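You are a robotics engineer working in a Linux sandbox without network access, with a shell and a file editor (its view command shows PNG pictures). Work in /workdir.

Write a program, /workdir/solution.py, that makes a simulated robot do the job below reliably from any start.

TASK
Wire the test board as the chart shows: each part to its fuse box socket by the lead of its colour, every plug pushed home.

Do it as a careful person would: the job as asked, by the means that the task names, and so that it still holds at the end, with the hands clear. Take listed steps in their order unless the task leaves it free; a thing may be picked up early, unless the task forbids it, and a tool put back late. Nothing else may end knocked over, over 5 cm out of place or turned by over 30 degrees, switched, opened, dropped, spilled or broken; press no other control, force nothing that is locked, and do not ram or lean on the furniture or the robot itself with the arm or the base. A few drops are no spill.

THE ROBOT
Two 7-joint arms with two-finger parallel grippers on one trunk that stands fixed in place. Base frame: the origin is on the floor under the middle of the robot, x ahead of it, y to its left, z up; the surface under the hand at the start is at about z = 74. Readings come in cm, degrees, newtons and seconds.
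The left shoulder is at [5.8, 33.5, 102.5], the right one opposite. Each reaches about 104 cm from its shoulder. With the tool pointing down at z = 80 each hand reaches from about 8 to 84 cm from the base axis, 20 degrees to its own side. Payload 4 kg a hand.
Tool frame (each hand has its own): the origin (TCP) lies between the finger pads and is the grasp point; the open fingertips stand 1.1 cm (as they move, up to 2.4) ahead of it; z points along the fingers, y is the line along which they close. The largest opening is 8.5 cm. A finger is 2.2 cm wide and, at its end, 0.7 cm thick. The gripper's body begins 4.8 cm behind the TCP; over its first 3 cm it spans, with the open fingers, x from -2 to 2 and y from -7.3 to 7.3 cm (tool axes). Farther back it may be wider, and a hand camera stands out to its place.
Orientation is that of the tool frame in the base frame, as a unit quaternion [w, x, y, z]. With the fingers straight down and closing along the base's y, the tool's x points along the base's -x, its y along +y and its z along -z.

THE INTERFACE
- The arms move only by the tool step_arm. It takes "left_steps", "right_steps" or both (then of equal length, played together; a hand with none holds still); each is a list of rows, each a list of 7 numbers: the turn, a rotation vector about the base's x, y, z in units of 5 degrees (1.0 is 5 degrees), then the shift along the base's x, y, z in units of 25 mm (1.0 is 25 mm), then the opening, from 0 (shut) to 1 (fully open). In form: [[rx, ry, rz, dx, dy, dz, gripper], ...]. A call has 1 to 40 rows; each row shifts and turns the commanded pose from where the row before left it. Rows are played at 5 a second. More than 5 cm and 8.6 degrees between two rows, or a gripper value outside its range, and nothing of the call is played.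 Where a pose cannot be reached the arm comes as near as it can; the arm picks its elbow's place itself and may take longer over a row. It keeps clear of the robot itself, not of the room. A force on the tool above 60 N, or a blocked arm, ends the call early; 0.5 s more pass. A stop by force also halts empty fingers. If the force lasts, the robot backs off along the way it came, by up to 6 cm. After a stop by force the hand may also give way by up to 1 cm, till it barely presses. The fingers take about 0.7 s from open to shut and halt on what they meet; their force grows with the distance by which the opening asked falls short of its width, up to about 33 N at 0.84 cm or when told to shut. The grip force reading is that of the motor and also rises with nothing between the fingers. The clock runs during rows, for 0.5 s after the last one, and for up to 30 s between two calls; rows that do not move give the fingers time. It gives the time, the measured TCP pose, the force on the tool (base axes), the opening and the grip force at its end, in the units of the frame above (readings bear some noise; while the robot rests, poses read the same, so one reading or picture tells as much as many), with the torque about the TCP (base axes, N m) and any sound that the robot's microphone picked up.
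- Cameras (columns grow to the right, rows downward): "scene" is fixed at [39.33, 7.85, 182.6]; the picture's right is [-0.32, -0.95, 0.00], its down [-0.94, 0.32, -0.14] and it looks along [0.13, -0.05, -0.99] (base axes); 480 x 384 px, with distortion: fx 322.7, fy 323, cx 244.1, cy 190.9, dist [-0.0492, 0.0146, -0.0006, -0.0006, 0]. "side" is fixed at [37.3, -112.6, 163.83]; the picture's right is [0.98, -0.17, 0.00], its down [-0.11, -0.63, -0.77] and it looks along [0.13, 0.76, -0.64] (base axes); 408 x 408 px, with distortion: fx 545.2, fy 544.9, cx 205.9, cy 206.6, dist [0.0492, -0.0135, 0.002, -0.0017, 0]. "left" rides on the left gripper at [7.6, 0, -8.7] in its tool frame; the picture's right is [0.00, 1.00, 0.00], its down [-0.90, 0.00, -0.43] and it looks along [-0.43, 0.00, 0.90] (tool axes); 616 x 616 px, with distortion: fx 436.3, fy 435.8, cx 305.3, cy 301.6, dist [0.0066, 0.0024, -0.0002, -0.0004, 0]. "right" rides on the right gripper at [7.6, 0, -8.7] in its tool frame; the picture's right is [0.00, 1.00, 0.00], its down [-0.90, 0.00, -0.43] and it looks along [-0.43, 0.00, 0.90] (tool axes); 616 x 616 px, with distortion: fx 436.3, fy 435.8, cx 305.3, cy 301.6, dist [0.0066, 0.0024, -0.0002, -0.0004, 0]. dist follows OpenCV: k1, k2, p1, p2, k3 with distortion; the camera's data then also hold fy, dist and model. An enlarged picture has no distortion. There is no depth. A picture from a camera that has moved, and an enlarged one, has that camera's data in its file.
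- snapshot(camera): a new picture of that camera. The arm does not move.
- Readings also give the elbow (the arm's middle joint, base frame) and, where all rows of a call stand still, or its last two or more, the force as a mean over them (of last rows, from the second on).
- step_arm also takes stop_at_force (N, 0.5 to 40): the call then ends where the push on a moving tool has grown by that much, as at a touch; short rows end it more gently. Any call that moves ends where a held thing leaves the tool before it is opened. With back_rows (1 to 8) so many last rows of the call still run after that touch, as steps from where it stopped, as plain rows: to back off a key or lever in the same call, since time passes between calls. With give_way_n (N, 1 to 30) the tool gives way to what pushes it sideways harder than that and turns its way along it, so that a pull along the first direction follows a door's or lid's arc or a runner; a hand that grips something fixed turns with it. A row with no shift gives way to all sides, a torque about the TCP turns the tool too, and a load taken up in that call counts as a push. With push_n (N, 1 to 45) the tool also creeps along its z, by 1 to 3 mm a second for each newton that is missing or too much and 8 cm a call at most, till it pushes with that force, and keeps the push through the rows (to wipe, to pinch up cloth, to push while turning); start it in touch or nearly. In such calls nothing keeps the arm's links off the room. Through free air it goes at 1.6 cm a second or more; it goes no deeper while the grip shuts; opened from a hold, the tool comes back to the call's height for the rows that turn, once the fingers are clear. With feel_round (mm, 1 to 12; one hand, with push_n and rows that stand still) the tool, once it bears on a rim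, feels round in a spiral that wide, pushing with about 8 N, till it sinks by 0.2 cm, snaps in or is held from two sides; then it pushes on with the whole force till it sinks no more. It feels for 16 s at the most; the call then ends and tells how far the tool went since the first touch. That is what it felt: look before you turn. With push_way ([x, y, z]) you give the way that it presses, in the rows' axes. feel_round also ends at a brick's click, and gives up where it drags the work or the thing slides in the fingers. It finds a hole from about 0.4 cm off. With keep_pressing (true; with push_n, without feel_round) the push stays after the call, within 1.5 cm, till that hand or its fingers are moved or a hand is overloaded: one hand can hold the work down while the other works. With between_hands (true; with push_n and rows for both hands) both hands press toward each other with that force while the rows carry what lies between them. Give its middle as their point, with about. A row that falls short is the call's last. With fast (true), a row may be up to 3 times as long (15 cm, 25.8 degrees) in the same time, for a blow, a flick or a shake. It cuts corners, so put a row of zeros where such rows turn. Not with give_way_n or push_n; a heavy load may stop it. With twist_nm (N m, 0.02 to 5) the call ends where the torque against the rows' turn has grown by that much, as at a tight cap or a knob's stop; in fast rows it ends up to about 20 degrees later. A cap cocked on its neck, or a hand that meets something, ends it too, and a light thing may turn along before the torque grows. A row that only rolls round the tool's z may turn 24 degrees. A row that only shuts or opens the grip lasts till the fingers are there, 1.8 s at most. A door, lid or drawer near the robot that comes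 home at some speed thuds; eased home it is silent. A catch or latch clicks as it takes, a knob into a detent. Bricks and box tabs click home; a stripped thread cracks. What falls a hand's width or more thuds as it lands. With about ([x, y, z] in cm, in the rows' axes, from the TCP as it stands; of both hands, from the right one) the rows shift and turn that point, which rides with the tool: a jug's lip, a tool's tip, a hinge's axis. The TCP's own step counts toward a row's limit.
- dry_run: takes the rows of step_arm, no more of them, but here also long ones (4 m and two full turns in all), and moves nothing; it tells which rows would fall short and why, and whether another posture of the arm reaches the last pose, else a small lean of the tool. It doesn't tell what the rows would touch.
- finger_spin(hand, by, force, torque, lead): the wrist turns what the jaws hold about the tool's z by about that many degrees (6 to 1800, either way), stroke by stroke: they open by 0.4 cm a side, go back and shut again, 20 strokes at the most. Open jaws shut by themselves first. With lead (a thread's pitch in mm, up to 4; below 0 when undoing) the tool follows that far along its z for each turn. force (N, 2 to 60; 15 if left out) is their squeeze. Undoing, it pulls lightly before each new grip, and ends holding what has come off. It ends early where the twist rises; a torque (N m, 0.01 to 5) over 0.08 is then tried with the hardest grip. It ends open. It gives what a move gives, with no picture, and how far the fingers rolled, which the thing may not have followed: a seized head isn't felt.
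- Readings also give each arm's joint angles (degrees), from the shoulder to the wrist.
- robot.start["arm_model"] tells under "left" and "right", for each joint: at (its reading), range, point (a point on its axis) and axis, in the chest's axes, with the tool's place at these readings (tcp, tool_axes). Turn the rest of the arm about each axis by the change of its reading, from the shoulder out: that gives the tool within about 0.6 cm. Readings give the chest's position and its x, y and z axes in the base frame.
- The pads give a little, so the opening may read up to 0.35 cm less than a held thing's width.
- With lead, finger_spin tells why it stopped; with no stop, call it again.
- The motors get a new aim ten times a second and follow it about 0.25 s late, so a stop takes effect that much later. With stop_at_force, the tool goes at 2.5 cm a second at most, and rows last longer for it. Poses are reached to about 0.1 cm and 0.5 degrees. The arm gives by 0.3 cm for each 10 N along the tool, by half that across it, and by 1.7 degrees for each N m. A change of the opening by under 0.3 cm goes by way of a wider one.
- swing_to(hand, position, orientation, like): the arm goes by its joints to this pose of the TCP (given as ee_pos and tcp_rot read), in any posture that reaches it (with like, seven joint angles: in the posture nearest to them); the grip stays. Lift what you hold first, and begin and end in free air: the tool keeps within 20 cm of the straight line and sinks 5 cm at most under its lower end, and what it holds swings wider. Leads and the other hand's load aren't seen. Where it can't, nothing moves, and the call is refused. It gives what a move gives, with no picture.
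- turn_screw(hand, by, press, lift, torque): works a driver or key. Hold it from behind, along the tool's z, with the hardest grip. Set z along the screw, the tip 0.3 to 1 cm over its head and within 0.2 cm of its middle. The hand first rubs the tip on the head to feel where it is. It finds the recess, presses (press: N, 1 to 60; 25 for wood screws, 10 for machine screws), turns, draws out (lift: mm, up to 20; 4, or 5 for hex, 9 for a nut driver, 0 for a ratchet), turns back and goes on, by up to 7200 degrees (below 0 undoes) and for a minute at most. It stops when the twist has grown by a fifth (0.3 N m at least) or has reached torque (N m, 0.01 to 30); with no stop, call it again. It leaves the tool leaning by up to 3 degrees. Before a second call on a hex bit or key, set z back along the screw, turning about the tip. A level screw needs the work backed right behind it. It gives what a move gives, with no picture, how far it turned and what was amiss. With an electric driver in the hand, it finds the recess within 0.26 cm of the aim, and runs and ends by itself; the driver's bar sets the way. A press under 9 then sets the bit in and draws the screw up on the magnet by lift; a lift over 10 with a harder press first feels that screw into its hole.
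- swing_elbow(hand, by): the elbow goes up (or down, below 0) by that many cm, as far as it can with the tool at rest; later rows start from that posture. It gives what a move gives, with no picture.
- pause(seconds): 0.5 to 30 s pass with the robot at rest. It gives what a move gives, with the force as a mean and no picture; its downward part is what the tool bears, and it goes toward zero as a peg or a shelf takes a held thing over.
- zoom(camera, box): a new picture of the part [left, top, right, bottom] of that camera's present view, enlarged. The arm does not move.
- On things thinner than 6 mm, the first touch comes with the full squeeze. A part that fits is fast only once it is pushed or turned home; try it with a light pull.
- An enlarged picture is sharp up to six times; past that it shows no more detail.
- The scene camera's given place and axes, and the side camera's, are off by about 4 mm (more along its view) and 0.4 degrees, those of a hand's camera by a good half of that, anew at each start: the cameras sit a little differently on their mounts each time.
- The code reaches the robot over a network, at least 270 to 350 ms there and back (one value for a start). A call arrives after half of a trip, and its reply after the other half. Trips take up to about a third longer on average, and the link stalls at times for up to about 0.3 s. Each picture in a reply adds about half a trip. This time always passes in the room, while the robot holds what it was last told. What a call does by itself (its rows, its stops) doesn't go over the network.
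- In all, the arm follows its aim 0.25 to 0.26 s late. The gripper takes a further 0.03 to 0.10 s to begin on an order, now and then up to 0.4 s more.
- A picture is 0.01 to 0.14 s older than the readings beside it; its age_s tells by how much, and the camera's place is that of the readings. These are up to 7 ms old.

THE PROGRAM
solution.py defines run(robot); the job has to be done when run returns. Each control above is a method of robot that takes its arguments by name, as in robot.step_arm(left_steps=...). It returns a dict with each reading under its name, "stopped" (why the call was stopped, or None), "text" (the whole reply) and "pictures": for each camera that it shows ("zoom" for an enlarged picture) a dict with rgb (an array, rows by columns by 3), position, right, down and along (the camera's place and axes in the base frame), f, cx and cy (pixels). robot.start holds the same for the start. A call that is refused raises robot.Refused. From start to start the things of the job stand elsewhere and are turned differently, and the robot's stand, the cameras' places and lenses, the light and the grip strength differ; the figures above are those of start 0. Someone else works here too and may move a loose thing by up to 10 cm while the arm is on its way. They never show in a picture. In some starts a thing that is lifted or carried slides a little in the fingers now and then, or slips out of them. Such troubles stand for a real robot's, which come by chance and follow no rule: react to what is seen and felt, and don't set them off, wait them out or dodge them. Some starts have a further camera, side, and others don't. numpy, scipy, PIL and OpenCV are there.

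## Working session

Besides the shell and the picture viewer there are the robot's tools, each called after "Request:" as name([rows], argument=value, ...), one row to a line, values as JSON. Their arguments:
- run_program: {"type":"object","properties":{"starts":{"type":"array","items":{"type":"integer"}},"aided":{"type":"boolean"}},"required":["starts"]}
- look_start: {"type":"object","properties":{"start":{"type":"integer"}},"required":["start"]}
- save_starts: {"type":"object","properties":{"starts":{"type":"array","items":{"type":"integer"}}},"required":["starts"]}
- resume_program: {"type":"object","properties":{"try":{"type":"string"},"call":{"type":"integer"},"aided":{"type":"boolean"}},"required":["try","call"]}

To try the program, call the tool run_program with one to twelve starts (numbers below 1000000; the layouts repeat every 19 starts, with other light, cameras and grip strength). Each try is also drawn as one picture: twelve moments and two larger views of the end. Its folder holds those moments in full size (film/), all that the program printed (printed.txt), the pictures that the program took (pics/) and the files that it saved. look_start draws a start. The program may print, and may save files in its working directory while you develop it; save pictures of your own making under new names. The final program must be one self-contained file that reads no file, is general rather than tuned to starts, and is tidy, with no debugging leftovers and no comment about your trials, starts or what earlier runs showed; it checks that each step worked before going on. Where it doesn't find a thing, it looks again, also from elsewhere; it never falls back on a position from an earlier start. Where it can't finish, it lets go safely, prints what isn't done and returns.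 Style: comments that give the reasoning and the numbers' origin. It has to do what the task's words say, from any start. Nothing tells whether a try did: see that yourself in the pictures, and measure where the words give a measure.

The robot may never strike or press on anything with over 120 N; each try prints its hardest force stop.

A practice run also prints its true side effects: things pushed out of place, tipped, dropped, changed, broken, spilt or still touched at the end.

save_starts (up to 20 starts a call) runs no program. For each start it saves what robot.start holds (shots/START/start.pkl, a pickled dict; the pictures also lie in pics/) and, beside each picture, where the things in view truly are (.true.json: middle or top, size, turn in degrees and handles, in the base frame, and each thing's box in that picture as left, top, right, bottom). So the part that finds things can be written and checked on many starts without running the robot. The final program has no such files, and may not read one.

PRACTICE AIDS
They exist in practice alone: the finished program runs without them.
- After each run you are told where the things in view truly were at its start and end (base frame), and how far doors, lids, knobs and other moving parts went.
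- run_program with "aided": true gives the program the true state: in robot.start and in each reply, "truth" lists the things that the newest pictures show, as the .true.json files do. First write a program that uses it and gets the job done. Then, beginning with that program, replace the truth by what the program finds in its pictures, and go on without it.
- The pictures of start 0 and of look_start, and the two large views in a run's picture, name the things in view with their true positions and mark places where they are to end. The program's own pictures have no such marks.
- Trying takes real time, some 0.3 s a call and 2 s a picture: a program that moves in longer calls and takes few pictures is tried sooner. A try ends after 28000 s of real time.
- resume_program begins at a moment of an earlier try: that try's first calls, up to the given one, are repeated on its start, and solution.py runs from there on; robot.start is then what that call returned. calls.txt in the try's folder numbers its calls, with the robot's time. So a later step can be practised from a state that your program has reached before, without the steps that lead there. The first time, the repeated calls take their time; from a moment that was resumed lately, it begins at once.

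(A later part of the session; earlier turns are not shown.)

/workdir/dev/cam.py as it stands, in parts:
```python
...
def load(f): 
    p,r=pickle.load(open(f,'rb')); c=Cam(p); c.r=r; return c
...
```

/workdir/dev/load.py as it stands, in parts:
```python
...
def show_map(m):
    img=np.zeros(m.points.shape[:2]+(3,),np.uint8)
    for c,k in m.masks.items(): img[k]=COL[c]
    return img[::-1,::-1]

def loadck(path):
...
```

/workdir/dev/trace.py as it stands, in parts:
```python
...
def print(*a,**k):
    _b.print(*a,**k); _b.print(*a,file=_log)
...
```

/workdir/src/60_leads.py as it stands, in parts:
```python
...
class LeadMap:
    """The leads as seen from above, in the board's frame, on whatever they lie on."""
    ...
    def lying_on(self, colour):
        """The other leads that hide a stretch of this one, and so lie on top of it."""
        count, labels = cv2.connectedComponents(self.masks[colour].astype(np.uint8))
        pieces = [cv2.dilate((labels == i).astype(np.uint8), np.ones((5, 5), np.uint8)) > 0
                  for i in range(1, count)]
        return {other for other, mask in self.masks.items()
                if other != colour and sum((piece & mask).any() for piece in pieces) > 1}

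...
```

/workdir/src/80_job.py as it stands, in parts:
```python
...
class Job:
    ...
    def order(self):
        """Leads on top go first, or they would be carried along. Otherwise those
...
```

```bash
cd /workdir && cat src/60_leads.py src/70_grips.py dev/trace.py dev/e6.py dev/load.py dev/show.py
```

```text
# ---------------------------------------------------------------- leads and plugs

class Plug:
    """Where a plug is: the middle of its body and the direction of its pin."""

    def __init__(self, place, axis):
        self.place, self.axis = np.asarray(place, float), unit(axis)
        self.tip = self.place + TIP_AHEAD * self.axis
        self.tail = self.place - BOOT_BEHIND * self.axis

    def carried(self, place, frame):
        """From the frame of a tool with this pose to the base frame."""
        return Plug(frame @ self.place + place, frame @ self.axis)

    def held(self, place, frame):
        """From the base frame to that of a tool with this pose."""
        return Plug((self.place - place) @ frame, self.axis @ frame)

    def turned_solid(self, *profile):
        """The corners of a round solid about the axis, given as (place along it, radius)."""
        across = unit(np.cross(self.axis, np.eye(3)[np.abs(self.axis).argmin()]))
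        angles = np.linspace(0, 2 * np.pi, 24, endpoint=False)[:, None]
        ring = np.cos(angles) * across + np.sin(angles) * np.cross(self.axis, across)
        return np.vstack([self.place + along * self.axis + radius * ring for along, radius in profile])

    def solids(self):
        """The coloured parts: the body, with edges rounded by 0.12 cm, and the boot."""
        half, r = BODY_LENGTH / 2, BODY_RADIUS
        return [self.turned_solid((half, r - 0.12), (half - 0.12, r), (0.12 - half, r), (-half, r - 0.12)),
                self.turned_solid((-half, BOOT_RADII[0]), (-BOOT_BEHIND, BOOT_RADII[1]))]


def outside(view, pixels, solids):
    """How many pixels each of these lies outside the solids' outline (below 0: inside)."""
    distances = []
    for corners in solids:
        uv = view.project(corners)
        hull = uv[cv2.convexHull(uv.astype(np.float32), returnPoints=False)[:, 0]]
        normals = unit((np.roll(hull, -1, 0) - hull) @ [[0, -1], [1, 0]])
        distances.append((pixels @ normals.T - (hull * normals).sum(1)).max(1))
    return np.min(distances, axis=0)


class Outline:
    """The pixels round a plug in one view, to compare with the outline of a pose."""

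    def __init__(self, view, colour, plug, margin=0.6):
        self.view = view
        self.scale = view.focal[0] / ((plug.place - view.place) @ view.axes[2])     # pixels per cm
        uv = view.project(np.vstack(plug.solids()))
        low = np.maximum(uv.min(0) - margin * self.scale, 0).astype(int)
        high = np.minimum(uv.max(0) + margin * self.scale, view.rgb.shape[1::-1]).astype(int)
        stride = max(1, int(self.scale / 16))
        pixels = np.mgrid[low[0]:max(low[0], high[0]):stride,
                          low[1]:max(low[1], high[1]):stride].reshape(2, -1).T
        at = pixels[:, 1], pixels[:, 0]
        others = sum(sureness for name, sureness in view.colours().items() if name != colour)
        cable = plug.turned_solid((0.1 - BOOT_BEHIND, 0.3), (-BOOT_BEHIND - 1.5, 1.0))
        # What the hand, another lead or the plug's own cable covers says nothing either way.
        telling = ((outside(view, pixels, plug.solids()) < margin * self.scale) & (view.hidden[at] == 0)
                   & (others[at] < 0.3) & (outside(view, pixels, [cable]) > 0))
        self.pixels, self.seen = pixels[telling], view.colours()[colour][at][telling]
        self.area = (stride / self.scale) ** 2      # cm^2 for each pixel

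    def misses(self, plug, swell):
        """swell is how many cm blur and glare make the coloured patch larger all round."""
        gap = outside(self.view, self.pixels, plug.solids()) / self.scale - swell
        model = 0.5 - 0.5 * np.tanh(gap / max(0.05, 0.9 / self.scale))
        return (model - self.seen) * np.sqrt(self.area)

    def agreement(self, plug):
        """The coloured area inside the outline less that round it, as a share of a whole plug's."""
        gap = outside(self.view, self.pixels, plug.solids()) / self.scale
        return (self.seen[gap < 0].sum() - 0.5 * self.seen[gap > 0.15].sum()) * self.area / 4.0


def fit_plug(views, colour, guess, floor):
    """The pose whose outline fits a loose plug best in these views, and its worst agreement."""
    def pose(v):
        return Plug(v[:3], heading(v[3]) * np.cos(v[4]) + UP * np.sin(v[4]))

    def misses(v):
        # One picture tells no height, so then the plug is taken to lie level on what is under it.
        lying = [(v[2] - floor - BODY_RADIUS) / (0.15 * doubt), v[4] / (0.08 * doubt), *(v[5:] / 0.05)]
        return np.concatenate([lying] + [outline.misses(pose(v), swell) / 0.05
                                         for outline, swell in zip(outlines, v[5:])])

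    doubt = 1 if len(views) == 1 else 5
    v = np.r_[guess.place, np.arctan2(guess.axis[1], guess.axis[0]), np.arcsin(guess.axis[2]), [0.0] * len(views)]
    for margin in (0.8, 0.4):
        outlines = [Outline(view, colour, pose(v), margin) for view in views]
        v = least_squares(misses, v, x_scale=0.1, max_nfev=8, ftol=1e-3).x
    return pose(v), min(outline.agreement(pose(v)) for outline in outlines)


class LeadMap:
    """The leads as seen from above, in the board's frame, on whatever they lie on."""

    CELL = 0.125
    XS, YS = np.arange(TABLE_AREA[0], PARTS[0], CELL), np.arange(-62, 62, CELL)

    def __init__(self, views, board, height=CABLE_RADIUS):
        self.height = height
        self.points = board.to_base(grid(self.XS, self.YS, 0.0))
        self.points[..., 2] = board.floor(self.points) + height
        self.masks = {}
        for colour in HUES:
            mask = np.max([view.sample(view.colours()[colour], self.points) for view in views], axis=0) > 0.45
            # Specks arise where two leads meet and their colours mix.
            _, labels, stats, _ = cv2.connectedComponentsWithStats(mask.astype(np.uint8))
            self.masks[colour] = mask & (stats[:, 4] * self.CELL ** 2 > 0.4)[labels]

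    def thick_spots(self, colour):
        """Rough poses of the patches of a colour that are too thick to be cable."""
        # Closing fills the glint that runs along a plug.
        mask = cv2.morphologyEx(self.masks[colour].astype(np.uint8), cv2.MORPH_CLOSE, np.ones((3, 3), np.uint8))
        depth = cv2.distanceTransform(mask, cv2.DIST_L2, 5) * self.CELL
        count, labels = cv2.connectedComponents((depth > 0.7 * BODY_RADIUS).astype(np.uint8))
        for i in range(1, count):
            core = self.points[labels == i]
            if 0.25 < len(core) * self.CELL ** 2 < 5:
                yield core.mean(0), np.linalg.eigh(np.cov(core.T))[1][:, 2]

    def lying_on(self, colour):
        """The other leads that hide a stretch of this one, and so lie on top of it."""
        count, labels = cv2.connectedComponents(self.masks[colour].astype(np.uint8))
        pieces = [cv2.dilate((labels == i).astype(np.uint8), np.ones((5, 5), np.uint8)) > 0
                  for i in range(1, count)]
        return {other for other, mask in self.masks.items()
                if other != colour and sum((piece & mask).any() for piece in pieces) > 1}

    def room(self, colours, points):
        """How far these points of the board's frame lie from the leads of these colours."""
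        others = np.any([mask & (name in colours) for name, mask in self.masks.items()], axis=0)
        distance = cv2.distanceTransform((~others).astype(np.uint8), cv2.DIST_L2, 5) * self.CELL
        return distance[np.searchsorted(self.XS[:-1], points[..., 0]), np.searchsorted(self.YS[:-1], points[..., 1])]

    def in_the_way(self, place, frame, opening, colour, spare):
        """The area of leads that the fingers would meet at this pose or in shutting.

        The lead to be gripped does not count within spare cm of the fingers' middle.
        """
        area = 0.0
        for name, mask in self.masks.items():
            thick = cv2.morphologyEx(mask.astype(np.uint8), cv2.MORPH_OPEN, np.ones((7, 7), np.uint8))[mask] > 0
            tops = self.points[mask] + np.outer(np.where(thick, 2 * BODY_RADIUS, 2 * CABLE_RADIUS) - self.height, UP)
            x, y, z = ((tops - place) @ frame).T
            hit = (np.abs(x) < 1.2) & (z < fingertip_ahead(0)) & (np.abs(y) < opening / 2 + 1.1)
            area += (hit & ((name != colour) | (np.abs(y) > spare))).sum() * self.CELL ** 2
        return area


def spot_plugs(view, colour, board):
    """The loose plugs of a colour that a view shows whole."""
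    standing = [board.seated(k).solids() for k, filled in board.filled.items() if filled == colour]
    found = []
    for place, along in LeadMap([view], board, BODY_RADIUS).thick_spots(colour):
        if any(outside(view, view.project(place[None]), solids)[0] < 0 for solids in standing):
            continue
        floor = place[2] - BODY_RADIUS
        # The boot, which is coloured, tells the plug's tail from its bare pin.
        plug, agreement = max((fit_plug([view], colour, Plug(place, s * along * [1, 1, 0]), floor) for s in (1, -1)),
                              key=lambda fit: fit[1])
        if agreement > 0.6 and view.sees(np.array([plug.tip, plug.tail])).all():
            found.append((agreement, plug))
    return [plug for _, plug in sorted(found, key=lambda pair: -pair[0])]


def slide_in_hand(view, colour, held):
    """How far an enlarged hand picture shows a held plug (tool frame) to have slid along itself.

    Also returns how well the picture then agrees with a plug's outline.
    """
    def pose(slide):
        return Plug(held.place + slide * held.axis, held.axis).carried(*view.tool)

    # The pads mirror the plug, so only the lane between them counts.
    lane = np.array([[x, y, z] for x, z in ((6, 9), (-7, -3)) for y in (-0.5, 0.5)])
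    view.hidden[:] = 255
    cv2.fillConvexPoly(view.hidden, cv2.convexHull(
        view.project(lane @ view.tool[1].T + view.tool[0]).round().astype(np.int32)), 0)
    outline = Outline(view, colour, pose(0.0), margin=1.5)
    slide = min(np.arange(-1.5, 1.51, 0.05), key=lambda s: (outline.misses(pose(s), 0.0) ** 2).sum())
    return slide, outline.agreement(pose(slide))


def rise_in_socket(view, colour, board, socket):
    """How far a view shows a standing plug to be short of home, and how well it shows the plug."""
    outline = Outline(view, colour, board.seated(socket, PIN_LENGTH / 2), margin=0.8)
    rise = min(np.arange(-0.3, PIN_LENGTH + 0.3, 0.05),
               key=lambda r: (outline.misses(board.seated(socket, r), 0.0) ** 2).sum())
    return rise, outline.agreement(board.seated(socket, rise))


# ---------------------------------------------------------------- grips

# The fingers lean this far from the vertical on a lying plug. Any more and the
# gripper's back meets the table; any less and the camera meets the board once
# the plug is stood up.
LEAN = np.radians(55)
AJAR = 2.6          # the opening round a plug: 0.65 cm to spare on each side
PAD_WIDTH = 2.2
ROOM = 0.5          # the least that the hand keeps from fixed things and standing plugs
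HAND_POINTS = [outline_points(solids) for solids in gripper_solids(AJAR)]


def slant_grip(plug, floor):
    """The tool pose that takes a plug slantwise from its cable side."""
    over = unit(UP - plug.axis * plug.axis[2])
    x, z = plug.axis * np.cos(LEAN) + over * np.sin(LEAN), plug.axis * np.sin(LEAN) - over * np.cos(LEAN)
    # The fingertips' one corner all but touches the table, and their other
    # stays 0.3 cm behind the body's face, and so off the socket's top.
    corner = (plug.place + plug.axis * (BODY_LENGTH / 2 - 0.3 - PAD_WIDTH * np.cos(LEAN))
              - over * (BODY_RADIUS - 0.1))
    corner[2] = max(corner[2], floor + 0.1)
    return corner + x * PAD_WIDTH / 2 - z * fingertip_ahead(2 * BODY_RADIUS), np.c_[x, np.cross(z, x), z]


def upright_grip(plug, tips, sense):
    """The tool pose that pinches a plug from above, with the fingertips at the height tips.

    The camera is on the pin's side for sense 1, and on the cable's for -1.
    """
    x = sense * unit(plug.axis * [1, 1, 0])
    return np.r_[plug.place[:2], tips + fingertip_ahead(2 * BODY_RADIUS)], np.c_[x, np.cross(-UP, x), -UP]


def tool_pose(held, plug, across):
    """The tool pose that makes a held plug into this one, the fingers closing along across."""
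    def axes(axis, side):
        return np.c_[axis, side, np.cross(axis, side)]

    frame = axes(plug.axis, across) @ axes(held.axis, [0.0, 1.0, 0.0]).T
    return plug.place - frame @ held.place, frame


def pose_to_lay(held, plug):
    """The tool pose that lays a held plug down as this one, with the hand above it."""
    return min((tool_pose(held, plug, s * np.cross(UP, plug.axis)) for s in (1, -1)),
               key=lambda pose: pose[1][2, 2])


def hand_room(board, place, frame, but=None, floor=True):
    """How far the gripper, ajar at this pose, is from fixed things and standing plugs.

    The fingers may come 0.6 cm closer than the rest, and down to the table.
    """
    fingers, rest = (points @ frame.T + place for points in HAND_POINTS)
    return min(board.clearance(fingers, but, table=False).min() + 0.6, board.clearance(rest, but, floor).min())


def entries(board, held, socket):
    """The tool poses, each with its cost, that have a held plug home in a socket."""
    poses = []
    for azimuth in board.yaw + np.radians(np.arange(-90, 91, 15)):
        place, frame = tool_pose(held, board.seated(socket), np.cross(UP, heading(azimuth)))
        room = hand_room(board, place, frame, socket)
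        # Standing plugs carry arches of cable, which the hand had better leave alone too.
        body = HAND_POINTS[1] @ frame.T + place
        crowding = sum(max(0.0, 5 - np.linalg.norm(body - board.sockets[k] - UP * 6, axis=1).min())
                       for k in board.filled if k != socket)
        if room > ROOM:
            poses.append((place, frame, 0.3 * crowding + 4 * max(0.0, 0.8 - room)))
    return poses


def postures_over(arm, poses, height):
    """An arm's postures at a height over any of these poses: rows of (which, cost, joint angles)."""
    rows = [np.empty((0, 9))]
    for which, (place, frame, extra) in enumerate(poses):
        q, cost = arm.postures(place + UP * height, frame)
        if len(q):
            cost = cost + extra + arm.strain(arm.settle(q, place, frame))
            rows.append(np.c_[np.full(len(q), which), cost, q][np.isfinite(cost)])
    return np.vstack(rows)


def travel(start, goals):
    """What it costs to go between postures; the wrist's joints count most, as they wave the plug."""
    return np.linalg.norm((goals - start) * [0.4, 0.4, 0.4, 0.4, 0.6, 0.6, 0.5], axis=-1) ** 1.5




# dev only: log of calls
import pickle as _pickle, time as _time, builtins as _b
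_call=Rig.call
_log=open('trace.txt','a',buffering=1)
def print(*a,**k):
    _b.print(*a,**k); _b.print(*a,file=_log)
def note(*a):
    _b.print('   ',*a,file=_log)
np.set_printoptions(precision=2, suppress=True, linewidth=200)
def _logged(self,name,**kw):
    try: r=_call(self,name,**kw)
    except Exception as e:
        note('   REFUSED',name,e); raise
    self.ncall=getattr(self,'ncall',0)+1
    h=kw.get('hand') or next((k[:-6] for k in kw if k.endswith('_steps')),None)
    s=''
    if name=='pause': s=f"L {r.get('left_mean force')} R {r.get('right_mean force')}"
    if h: s=f"{h[0].upper()} {r[h+'_ee_pos']} J {np.round(r[h+'_joint angles']).astype(int).tolist()} w {r[h+'_grip_width']} F {r.get(h+'_mean force',r[h+'_ft_force'])}"
    if name=='swing_to': s+=' dJ %.0f'%np.abs(np.array(kw['like'])-r[h+'_joint angles']).max()
    if name in('snapshot','zoom'):
        self.npic=getattr(self,'npic',0)+1
        if r.get('truth'): self.truth=r['truth']
        _pickle.dump(dict(cam=kw['camera'],state={k:v for k,v in self.state.items() if k not in('pictures','text','arm_model')},pic=list(r['pictures'].values())[0],truth=r.get('truth')),open(f'p{self.ncall:03d}.pkl','wb'))
    note(f"   #{self.ncall} t={self.state['t']} {name[:5]} {kw.get('camera','')} {s} {(r.get('stopped') or '')[:70]} {r.get('heard','')} {' '.join(k for k in r if 'reach' in k)}")
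    return r
Rig.call=_logged
def checkpoint(job,*what):
    rig=job.rig; robot=rig.robot; rig.robot=None
    def plain(o):
        if isinstance(o,View): return ('@View',{**o.__dict__,'_colours':None})
        if isinstance(o,(Plug,Board,Arm,Rig,Job)): return ('@'+type(o).__name__,plain(o.__dict__))
        if isinstance(o,dict): return {k:plain(v) for k,v in o.items()}
        if isinstance(o,list): return [plain(v) for v in o]
        return o
    st=rig.state; rig.state={k:v for k,v in st.items() if k not in('pictures',)}
    _pickle.dump((plain(job),dict(robot.start),what),open(f'ck{rig.ncall:03d}.pkl','wb')); rig.robot=robot; rig.state=st
    note('== checkpoint',rig.ncall,*what)
def restore(robot,path):
    def build(o):
        if isinstance(o,tuple) and len(o)==2 and isinstance(o[0],str) and o[0][:1]=='@':
            c=globals()[o[0][1:]]; x=c.__new__(c); x.__dict__=build(o[1]); return x
        if isinstance(o,dict): return {k:build(v) for k,v in o.items()}
        if isinstance(o,list): return [build(v) for v in o]
        return o
    j,start,what=_pickle.load(open(path,'rb')); job=build(j); job.board=job.rig.board
    job.rig.state={**job.rig.state,**robot.start}; robot.start=start; job.rig.robot=robot
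    return job,what
def truth_of(job,colour,plug=None):
    rig=job.rig; tr=rig.state.get('truth')
    if not tr: return ''
    tr=tr['things'] if isinstance(tr,dict) else tr
    ts=[t for t in tr if t['name']==colour+' bullet plug']
    if not ts: return 'no truth'
    pose=rig.pose(job.hand); mine=plug or job.held.carried(*pose)
    t=min(ts,key=lambda t:np.linalg.norm(t['centre']-mine.place)); d=t['centre']-mine.place-0.07*mine.axis
    if plug is None:
        y=pose[1][:,1]; d=np.array([d@mine.axis,d@y,d@np.cross(mine.axis,y)])
    return f"TRUE-mine {d} tilt {t.get('tilt')} mine {np.degrees(np.arccos(abs(mine.axis[2]))):.0f}"
import traceback
def main(robot):
    rig=Rig(robot)
    job=Job(rig,survey(rig))
    job.scan(); order=list(job.order()); print(order)
    for colour in order*2:
        job.wire(colour)
    checkpoint(job,'end')
    r=job.inspect()
    for h in HANDS: rig.park(h)
    print(len(rig.board.filled),len(r),np.array(list(r.values())))
def run(robot):
    try: main(robot)
    except Exception as e:
        note(traceback.format_exc()); print('CRASH',repr(e)[:200])
import glob,pickle,json,time
for _f in sorted(glob.glob('/workdir/src/*.py')): exec(compile(open(_f).read(),_f,'exec'))
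np.set_printoptions(precision=2, suppress=True, linewidth=160)
def shot(i): return pickle.load(open(f'/workdir/shots/{i}/start.pkl','rb'))
def pic(path):
    d=json.load(open(path[:-4]+'.json')); d['rgb']=cv2.imread(path)[...,::-1].copy(); return d
class Fake:
    class Refused(Exception): pass
    def __init__(s,start): s.start=start; s.st=dict(start); s.arms={h:Arm(start,h) for h in HANDS}; s.n=0
    def swing_to(s,hand,position,orientation,like):
        s.n+=1; s.st.update({hand+'_ee_pos':position,hand+'_tcp_rot':orientation,hand+'_joint angles':like,'stopped':None}); print('   swing',hand,np.array(position),np.round(like)); return dict(s.st)
def loadp(path,fix=None,gains=None,hide=True):
    d=pickle.load(open(path,'rb')); cam=d['cam']
    v=View(d['pic'],(fix or {}).get(cam,np.zeros(9)),(gains or {}).get(cam,np.ones(3))); v.cam=cam; v.truth=d.get('truth'); v.state=st=d['state']
    if cam in HANDS:
        w,x,y,z=st[cam+'_tcp_rot']; v.read=np.array(st[cam+'_ee_pos']),Rotation.from_quat([x,y,z,w]).as_matrix(); place,frame=v.tool
        if hide:
            f,r=gripper_solids(min(st[cam+'_grip_width'],FULL_OPEN)); v.hide([s@frame.T+place for s in f+r[:5]])
    return v
def note(*a): print('   ',*a)

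def calib(run,b):
    fs=sorted(glob.glob(f'/workdir/runs/{run}/p*.pkl')); vs=[loadp(f) for f in fs[1:9]]; b=Board(*b); fix={}
    shifts={h:np.mean([v.tool[0]-v.read[0] for v in vs if v.cam==h],0) for h in HANDS}
    for reach in (1.5,.4):
        vs=[loadp(f,fix) for f in fs[1:9]]
        b,fix,miss=adjust(b,[(v.cam,v.picture,find_sockets(v,b,reach)) for v in vs],shifts)
    gains={h:grey_gains([v for v in vs if v.cam==h],b) for h in HANDS}
    print(run,b.origin,'yaw %.2f miss %.2f'%(np.degrees(b.yaw),miss))
    return b,fix,gains,fs
COL={'red':(255,0,0),'orange':(255,140,0),'yellow':(255,255,0),'green':(0,200,0),'blue':(40,90,255)}
def show_map(m):
    img=np.zeros(m.points.shape[:2]+(3,),np.uint8)
    for c,k in m.masks.items(): img[k]=COL[c]
    return img[::-1,::-1]

def loadck(path):
    def build(o):
        if isinstance(o,tuple) and len(o)==2 and isinstance(o[0],str) and o[0][:1]=='@':
            c=globals()[o[0][1:]]; x=c.__new__(c); x.__dict__=build(o[1]); return x
        if isinstance(o,dict): return {k:build(v) for k,v in o.items()}
        if isinstance(o,list): return [build(v) for v in o]
        return o
    j,start,what=pickle.load(open(path,'rb')); job=build(j); job.board=job.rig.board; job.rig.robot=Fake(start); job.rig.robot.st.update(job.rig.state)
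    return job,what
def checkpoint(*a): pass
import sys,re,pickle,cv2,numpy as np
# usage: show.py out size ncol run[:n,n..] ...   (no numbers: the SHOW pictures)
out,size,ncol=sys.argv[1],int(sys.argv[2]),int(sys.argv[3]); ims=[]
for a in sys.argv[4:]:
    run,_,ns=a.partition(':')
    tr=open(f'/workdir/runs/{run}/trace.txt').read()
    ns=[int(n) for n in ns.split(',')] if ns and ns!='last' else [int(n) for n in re.findall(r'SHOW (\d+)',tr)][-1 if ns else 0:]
    for n in ns:
        im=pickle.load(open(f'/workdir/runs/{run}/p{n:03d}.pkl','rb'))['pic']['rgb'][...,::-1]
        if ':' not in a or a.endswith('last'): im=im[60:480]
        im=cv2.resize(im,(size,size*im.shape[0]//im.shape[1]),interpolation=cv2.INTER_AREA).copy(); cv2.putText(im,f'{run[4:]} {n}',(3,14),0,.5,(0,255,255)); ims.append(im)
h=max(i.shape[0] for i in ims); ims=[np.pad(i,((0,h-i.shape[0]),(0,0),(0,0))) for i in ims]
ims+=[ims[0]*0]*(-len(ims)%ncol)
cv2.imwrite(out,np.vstack([np.hstack(ims[i:i+ncol]) for i in range(0,len(ims),ncol)]))
```

```bash
cd /workdir && cat src/50_survey.py; ls runs/013_start5 | head -20; cat runs/013_start5/printed.txt | tail -50
```

```text
# ---------------------------------------------------------------- the board and the chart

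def find_board(views):
    """The board's rough place: five pale blocks and a dark bar, each unlike all around it."""
    cell = 0.4
    xs, ys = np.arange(15, 105, cell), np.arange(-75, 75, cell)

    def contrast(image, seen, box, sign):
        depth, width = int((box[1] - box[0]) / cell), int((box[3] - box[2]) / cell)
        inside = cv2.blur(image, (width - 1, depth - 1))
        ends, sides = cv2.blur(image, (width, 2)), cv2.blur(image, (2, depth))
        around = [np.roll(ends, s * (depth // 2 + 3), 0) for s in (1, -1)]
        around += [np.roll(sides, s * (width // 2 + 3), 1) for s in (1, -1)]
        weakest = np.sort([sign * (inside - a) for a in around], axis=0)[:2].mean(0)
        return np.clip(weakest, 0, 0.25) * 4 * seen

    def at(score, box):
        return np.roll(score, [-round((box[0] + box[1]) / 2 / cell),
                               -round((box[2] + box[3]) / 2 / cell)], (0, 1))

    best = (0.0, None)
    for yaw in np.radians([0, 3, -3, 6, -6, 9, -9, 12, -12, 15, -15]):
        points = grid(xs, ys, TABLE_Z + TERMINAL_TOP) @ turn(UP, yaw).T
        maps = [(np.log(v.sample(v.grey(), points) + 10), v.sees(points)) for v in views]
        block = np.max([contrast(*m, BLOCKS[0], 1) for m in maps], axis=0)
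        bar = np.max([contrast(*m, FUSE_BOX, -1) for m in maps], axis=0)
        score = cv2.GaussianBlur(sum(at(block, b) for b in BLOCKS) + 2 * at(bar, FUSE_BOX), (0, 0), 1.5) / 7
        if score.max() > best[0]:
            x, y, _ = points[np.unravel_index(score.argmax(), score.shape)]
            best = (score.max(), Board(x, y, TABLE_Z, yaw))
    if best[0] < 0.35:
        raise Failed("the board is not in view")
    return best[1]


def find_sockets(view, board, reach):
    """Pixels of the sockets that a view shows, each within reach of where it is expected."""
    cell = 0.03
    span = np.arange(-18, 19) * cell
    radius = np.hypot(*np.meshgrid(span, span))
    ring = np.exp(-((radius - RING_RADIUS) / 0.07) ** 2).astype(np.float32)   # bright, on black
    dot = np.clip((radius - HOLE_RADIUS) / 0.1, -0.5, 0.5).astype(np.float32)  # dark, on cream
    steps = int(reach / cell)
    patch = grid(*[np.arange(-steps - 18, steps + 19) * cell] * 2, 0.0)
    grey, scores = view.grey(), {}
    for k, socket in enumerate(board.sockets):
        if view.sees(socket + patch[::10, ::10]).all():
            scores[k] = cv2.matchTemplate(view.sample(grey, socket + patch),
                                          ring if k in FUSES else dot, cv2.TM_CCOEFF_NORMED)
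    if not scores:
        return {}
    # All sockets of a view are off by about the same, which tells them from letters and glints.
    near = np.ones((21, 21), np.uint8)
    together = cv2.GaussianBlur(sum(cv2.dilate(s, near) for s in scores.values()), (0, 0), 5)
    common = np.zeros(together.shape, np.uint8)
    common[np.unravel_index(together.argmax(), together.shape)] = 1
    found = {}
    for k, score in scores.items():
        score = score * cv2.dilate(common, near, iterations=2)
        if score.max() > 0.55:
            weights = np.clip(score - 0.9 * score.max(), 0, None)
            offset = (patch[18:-18, 18:-18] * weights[..., None]).sum((0, 1)) / weights.sum()
            found[k] = view.project(board.sockets[k] + offset)
    return found


def adjust(board, sightings, shifts):
    """Fit the board's place and both hand cameras' mounting errors to sightings of sockets.

    sightings are (hand, picture, {socket: pixel}), and shifts tell how far each
    camera's given place is off in the base frame. Returns the board, the
    cameras' corrections and the typical miss in pixels.
    """
    spread = np.tile([0.004] * 3 + [0.25] * 3, 2)   # the task's figures for a hand camera

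    def fixes(v):
        return {hand: np.r_[mount, shifts[hand]] for hand, mount in zip(HANDS, v[4:].reshape(2, 6))}

    def misses(v):
        sockets = Board(*v[:4]).sockets
        return np.concatenate([(View(picture, fixes(v)[hand]).project(sockets[list(found)])
                                - list(found.values())).ravel()
                               for hand, picture, found in sightings if found])

    # A socket's middle is found to about 0.2 px.
    fit = least_squares(lambda v: np.r_[misses(v) / 0.2, v[4:] / spread],
                        np.r_[board.origin, board.yaw, np.zeros(12)], loss="soft_l1",
                        x_scale=np.r_[1, 1, 1, 0.02, spread])
    return Board(*fit.x[:4]), fixes(fit.x), np.median(np.abs(misses(fit.x)))


def grey_gains(views, board):
    """Channel gains that make the table in front of the board grey for this camera."""
    points = board.to_base(grid(np.arange(-23, -5.0), np.arange(-55, 55.0), 0.0))
    samples = np.vstack([np.empty((0, 3))] + [v.sample(v.rgb, points)[v.sees(points)] for v in views])
    if len(samples) < 20:
        raise Failed("the table is not in view")
    colour = np.median(samples, axis=0)
    return colour.mean() / colour


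def glyph(patch, dark):
    """Lettering cut to its bounds and scaled to one size, so that two can be correlated."""
    # Taking the background line by line drops edges that run right across the patch.
    ink = -patch if dark else patch
    ink = ink - np.percentile(ink, 20, axis=1, keepdims=True)
    ink = np.clip(ink / (np.percentile(ink, 99) + 1e-3), 0, 1)
    count, labels, stats, _ = cv2.connectedComponentsWithStats((ink > 0.55).astype(np.uint8), connectivity=4)
    # Letters are tall and clear of the patch's rim; edges, holes and specks are not.
    inner = [i for i in range(1, count) if min(stats[i, :2]) > 0
             and (stats[i, :2] + stats[i, 2:4] < patch.shape[::-1]).all()]
    tallest = max(stats[inner, 3], default=0)
    if tallest < 0.2 * len(patch):
        return None
    rows, columns = np.nonzero(np.isin(labels, [i for i in inner if stats[i, 3] > 0.7 * tallest]))
    cut = ink[rows.min():rows.max() + 1, columns.min():columns.max() + 1].astype(np.float32)
    cut = cv2.GaussianBlur(cv2.resize(cut, (128 if dark else 20, 24), interpolation=cv2.INTER_AREA), (0, 0), 1.3)
    return unit((cut - cut.mean()).ravel())


def read_labels(views, board):
    """The lettering beside each socket, from every view that shows it whole."""
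    labels = {k: [] for k in range(10)}
    for view in views:
        for k, (x, y, z) in enumerate(SOCKETS):
            far, near, half = (-1.2, -3.65, 1.4) if k in FUSES else (-0.6, -3.2, 4.1)
            points = board.to_base(grid(np.arange(x + far, x + near, -0.03), np.arange(y + half, y - half, -0.03), z))
            if view.sees(points).all():
                shape = glyph(view.sample(view.grey(), points), dark=k in TERMINALS)
                if shape is not None:
                    labels[k].append(shape)
    return labels


def read_chart(view, board):
    """The chart's rows as (colour, the number's lettering, the part's lettering)."""
    # Seen on an upright plane behind the board, the rows are level and read left to right.
    left, high = np.meshgrid(np.arange(40, -40, -0.1), np.arange(36, -14, -0.1))
    plane = board.to_base(np.stack([np.full_like(left, 34.0), left, high], -1))
    grey, stripes = view.sample(view.grey(), plane), {colour: [] for colour in HUES}
    for colour, sureness in view.colours().items():
        count, labels, stats, _ = cv2.connectedComponentsWithStats(
            (view.sample(sureness, plane) > 0.5).astype(np.uint8))
        for i in range(1, count):
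            length, area = stats[i, 2], stats[i, 4]
            if length > 80 and 4 < area / length < length / 7:      # over 8 cm long, and thin
                down, across = np.nonzero(labels == i)
                ends = np.percentile(across, [0.5, 99.5])
                stripes[colour].append((colour, np.c_[ends, np.polyval(np.polyfit(across, down, 1), ends)]))
    if not all(stripes.values()):
        raise Failed("the chart's five colour bars are not all in view")
    # The bars are the five stripes that lie closest together.
    bars = min(itertools.product(*stripes.values()), key=lambda five: np.std([e for _, e in five], axis=0).sum())
    bars = sorted(bars, key=lambda bar: bar[1][:, 1].mean())
    # In the chart's own coordinates a bar runs from 0 to 1 and the rows are 1 apart.
    ideal = np.float32([[end, row] for row in range(5) for end in (0, 1)])
    warp, _ = cv2.findHomography(ideal, np.vstack([ends for _, ends in bars]).astype(np.float32))

    def patch(start, stop, top, bottom):
        uv = np.stack(np.meshgrid(np.arange(start, stop, 0.003), np.arange(top, bottom, 0.012)), -1)
        uv = cv2.perspectiveTransform(uv.astype(np.float32), warp)
        return cv2.remap(grey, uv[..., 0], uv[..., 1], cv2.INTER_LINEAR)

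    rows = [(colour, glyph(patch(-0.23, -0.05, row - 0.75, row + 0.3), dark=False),
             glyph(patch(1.015, 2.0, row - 0.5, row + 0.45), dark=True)) for row, (colour, _) in enumerate(bars)]
    if any(shape is None for row in rows for shape in row[1:]):
        raise Failed("the chart's lettering is not all in view")
    return rows


def match_chart(rows, labels):
    """For each colour its fuse socket and its terminal: those lettered like its row."""
    sockets = []
    for column, group in ((1, FUSES), (2, TERMINALS)):
        likeness = np.array([[max([row[column] @ shape for shape in labels[k]], default=0.0)
                              for k in group] for row in rows])
        chosen = linear_sum_assignment(-likeness)[1]
        if (likeness.argmax(1) != chosen).any() or likeness[range(5), chosen].min() < 0.7:
            raise Failed("the chart's lettering does not match the board's")
        sockets.append([group[i] for i in chosen])
    return {row[0]: pair for row, pair in zip(rows, zip(*sockets))}


def survey(rig):
    """Find the board, calibrate the cameras on its sockets and read the chart."""
    views = [rig.view_of(camera, picture) for camera, picture in rig.robot.start["pictures"].items()]
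    for hand in HANDS:
        rig.park(hand)
    scene = rig.look("scene")
    try:
        rig.board = find_board([scene] + views)
    except Failed:
        for hand in HANDS:
            views.append(rig.look_from(hand, np.array([60.0, 12 * SIDE[hand], TABLE_Z]),
                                       [(45, 0, 25), (42, -20 * SIDE[hand], 35)]))
            rig.park(hand)
        rig.board = find_board(views)
    rig.gains["scene"] = grey_gains([scene], rig.board)

    # Turning and tilting a hand between pictures tells its camera's offset from the board's.
    sightings, shifts = [], {}
    for hand in HANDS:
        s, offsets = SIDE[hand], []
        rig.park(OTHER[hand])
        for y, stands in ((14, [(27, 35 * s, 5), (27, 25 * s, 15), (27, 10 * s, 20)]),
                          (10, [(32, 0, 12), (30, 0, 25)]),
                          (4, [(22, 0, 50), (22, -15 * s, 50)]),
                          (6, [(24, -65 * s, 48), (24, -45 * s, 48)])):
            try:
                view = rig.look_from(hand, rig.board.to_base([4, y * s, TERMINAL_TOP]), stands)
            except Failed:
                continue
            sightings.append((hand, view))
            offsets.append(view.tool[0] - rig.pose(hand)[0])
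        rig.gains[hand] = grey_gains([view for h, view in sightings if h == hand], rig.board)
        shifts[hand] = np.mean(offsets, axis=0)
    for reach in (1.5, 0.4):
        found = []
        for hand, view in sightings:
            corrected = View(view.picture, rig.fix.get(hand, np.zeros(9)))
            corrected.hidden = view.hidden
            found.append((hand, corrected, find_sockets(corrected, rig.board, reach)))
        if min(sum(len(f) for h, _, f in found if h == hand) for hand in HANDS) < 10:
            raise Failed("too few sockets were seen")
        rig.board, rig.fix, miss = adjust(rig.board, [(h, v.picture, f) for h, v, f in found], shifts)
    print(f"board at {rig.board.origin.round(2)}, turned {np.degrees(rig.board.yaw):.1f} degrees; "
          f"sockets fit to {miss:.2f} px")
    if miss > 1.5:
        raise Failed("the sockets do not fit the board")
    labels = read_labels([view for _, view, _ in found], rig.board)

    for hand, distance, azimuth, slant in (("right", 50, 8, 50), ("right", 54, 15, 45),
                                           ("left", 50, -8, 50), ("left", 56, -15, 45)):
        try:
            rig.park(OTHER[hand])
            view = rig.look_from(hand, rig.board.to_base([32, 0, 11]),
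                                 [(distance, azimuth, slant), (distance, 2 * azimuth, slant + 6)])
            return match_chart(read_chart(view, rig.board), labels)
        except Failed as trouble:
            print(f"looking at the chart again: {trouble}")
    raise Failed("the chart could not be read")


calls.txt
ck037.pkl
ck059.pkl
ck095.pkl
ck122.pkl
ck147.pkl
ck172.pkl
ck210.pkl
ck249.pkl
ck282.pkl
ck310.pkl
ck336.pkl
ck363.pkl
ck389.pkl
ck424.pkl
ck460.pkl
ck497.pkl
ck530.pkl
ck569.pkl
ck605.pkl
board at [51.92  0.   74.02], turned -0.0 degrees; sockets fit to 0.09 px
['blue', 'red', 'yellow', 'green', 'orange']
blue lead: the plug does not lie flat
yellow lead: no arm has room to take the plug
yellow lead: the plug does not lie flat
yellow lead: the plug does not lie flat
green lead: the hand has no room at the plug
orange lead: no arm has room to take the plug
orange lead: the plug did not snap home
orange lead: the plug did not snap home
orange lead: the plug did not snap home
orange lead: the plug did not snap home
orange lead: no arm has room to take the plug
orange lead: the plug did not snap home
orange lead: the plug did not snap home
10 9 [-0.   -0.    0.05 -0.    0.05  0.1   0.15  0.2   0.1 ]
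```

```bash
cd /workdir && python3 dev/show.py v/a.png 520 3 013_start0:last 013_start1:last 013_start3:last 013_start4:last 013_start6:last 013_start7:last && python3 dev/show.py v/b.png 400 4 013_start5:411,447,483,517,556,592 013_start1:294,419 013_start4:402 013_start7:330
```

```text
(no output)
```

View /workdir/v/a.png

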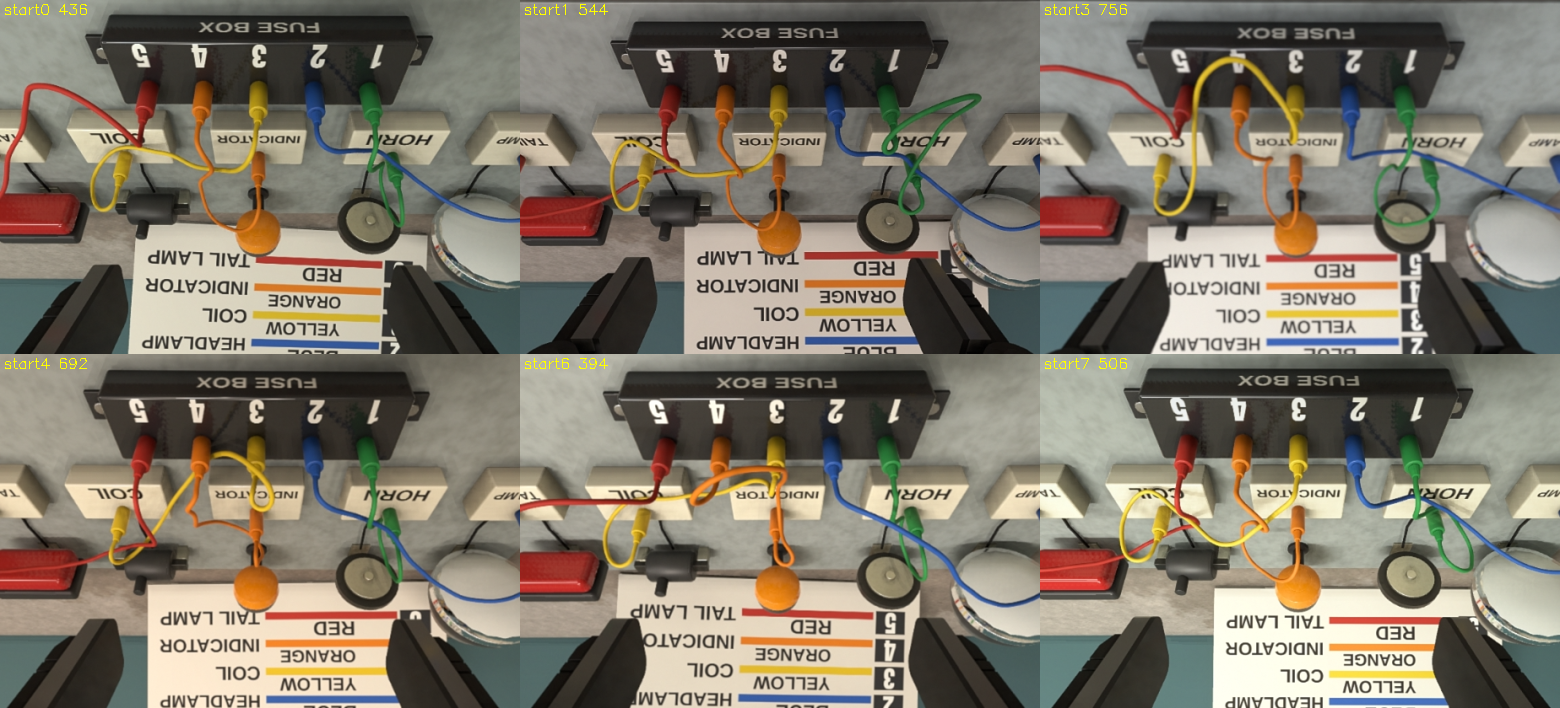

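View /workdir/v/b.png

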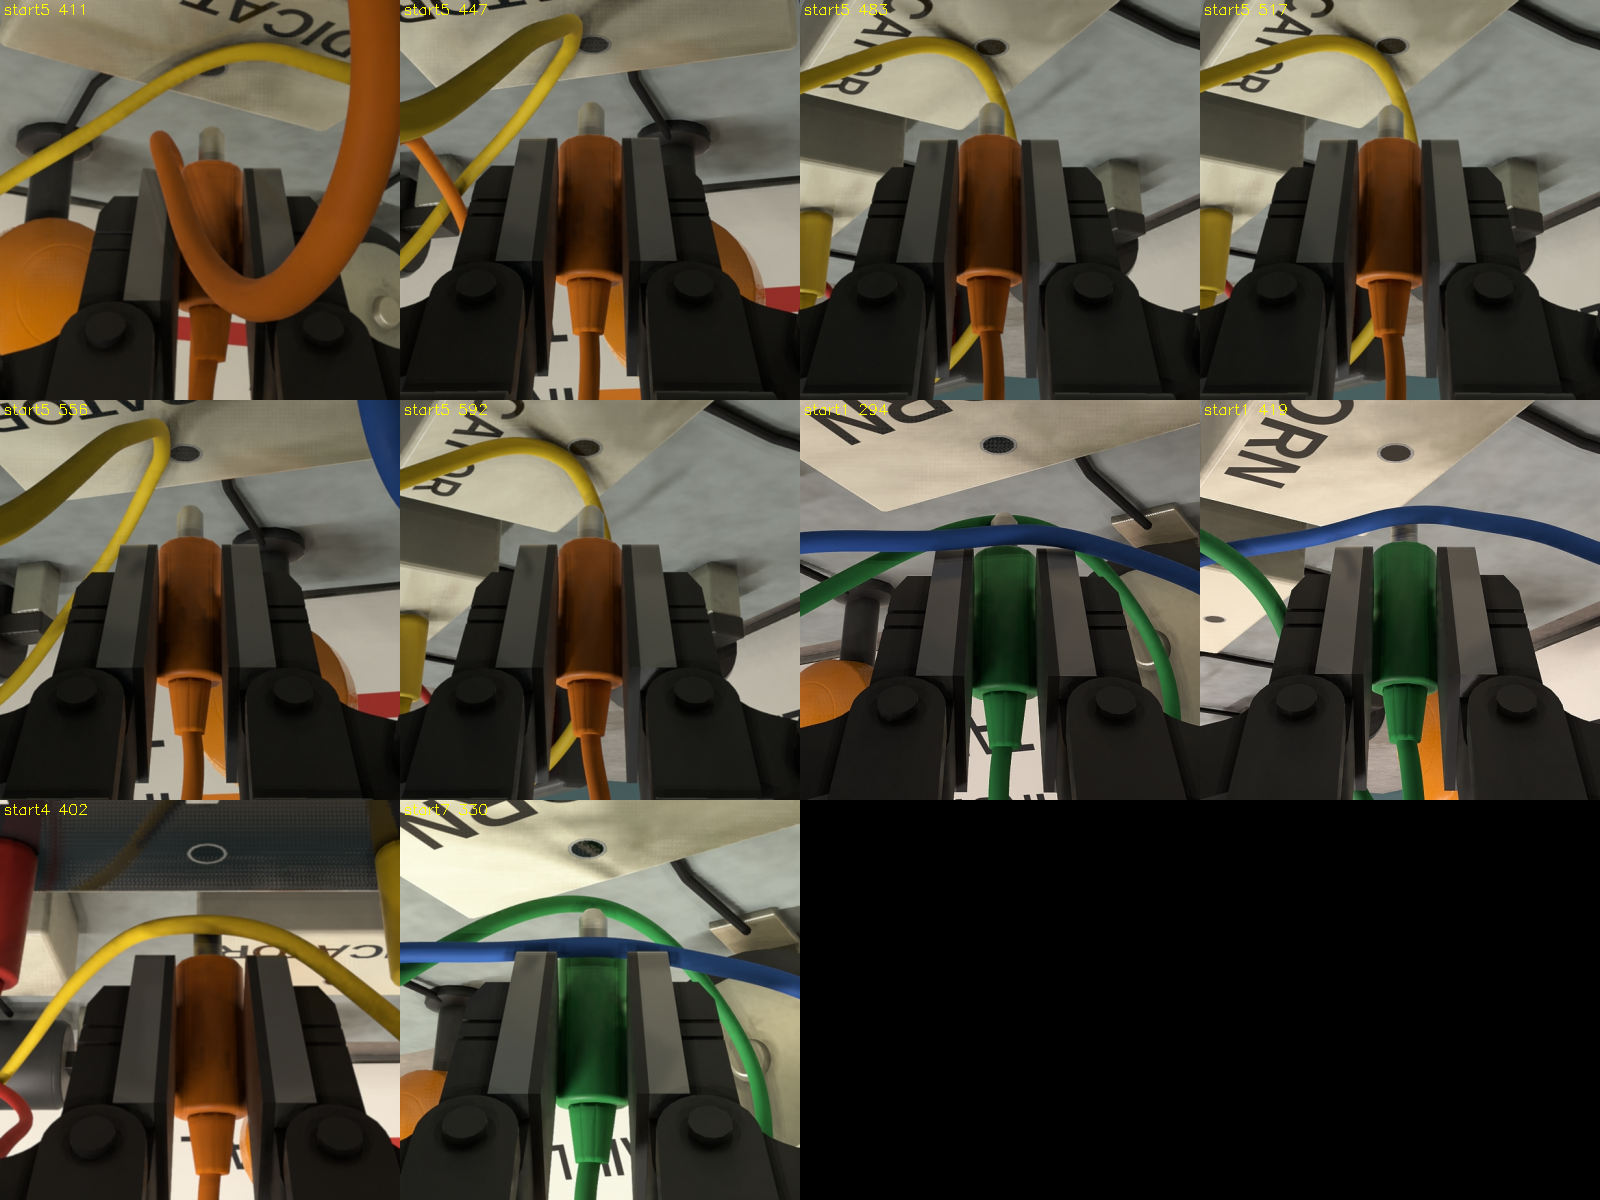

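```bash
cd /workdir && cat > v/t1.py <<'EOF'
exec(open('/workdir/dev/load.py').read())
ims=[]
for s in range(8):
    f=sorted(glob.glob(f'runs/013_start{s}/ck*.pkl'))[0]
    job,what=loadck(f)
    m=LeadMap(job.strips.values(),job.board)
    print(s,job.board.origin,{c:sorted(m.lying_on(c)) for c in job.wiring if m.lying_on(c)},list(job.order()))
    im=show_map(m)[100:]
    im=np.ascontiguousarray(im); cv2.putText(im,str(s),(5,20),0,.7,(255,255,255)); ims.append(im)
cv2.imwrite('v/a.png',np.vstack([np.hstack(ims[i:i+2]) for i in range(0,8,2)])[...,::-1])
EOF
python3 v/t1.py; grep -c "" runs/013_start*/trace.txt
```

```text
0 [61.93 -4.99 74.03] {'red': ['green']} ['blue', 'yellow', 'green', 'red', 'orange']
1 [56.9   0.01 74.05] {} ['blue', 'red', 'yellow', 'green', 'orange']
2 [51.91 -9.94 74.04] {'yellow': ['blue'], 'orange': ['blue']} ['blue', 'red', 'yellow', 'green', 'orange']
3 [56.89  5.   74.  ] {'blue': ['yellow']} ['red', 'yellow', 'blue', 'green', 'orange']
4 [61.89  0.05 74.06] {'green': ['red'], 'blue': ['yellow']} ['red', 'yellow', 'blue', 'green', 'orange']
5 [51.92  0.   74.02] {} ['blue', 'red', 'yellow', 'green', 'orange']
6 [51.9   0.   74.03] {'blue': ['orange']} ['red', 'yellow', 'green', 'orange', 'blue']
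7 [56.91  0.03 74.02] {'green': ['red']} ['blue', 'red', 'yellow', 'green', 'orange']
runs/013_start0/trace.txt:565
runs/013_start1/trace.txt:699
runs/013_start2/trace.txt:1048
runs/013_start3/trace.txt:963
runs/013_start4/trace.txt:871
runs/013_start5/trace.txt:857
runs/013_start6/trace.txt:522
runs/013_start7/trace.txt:642
```

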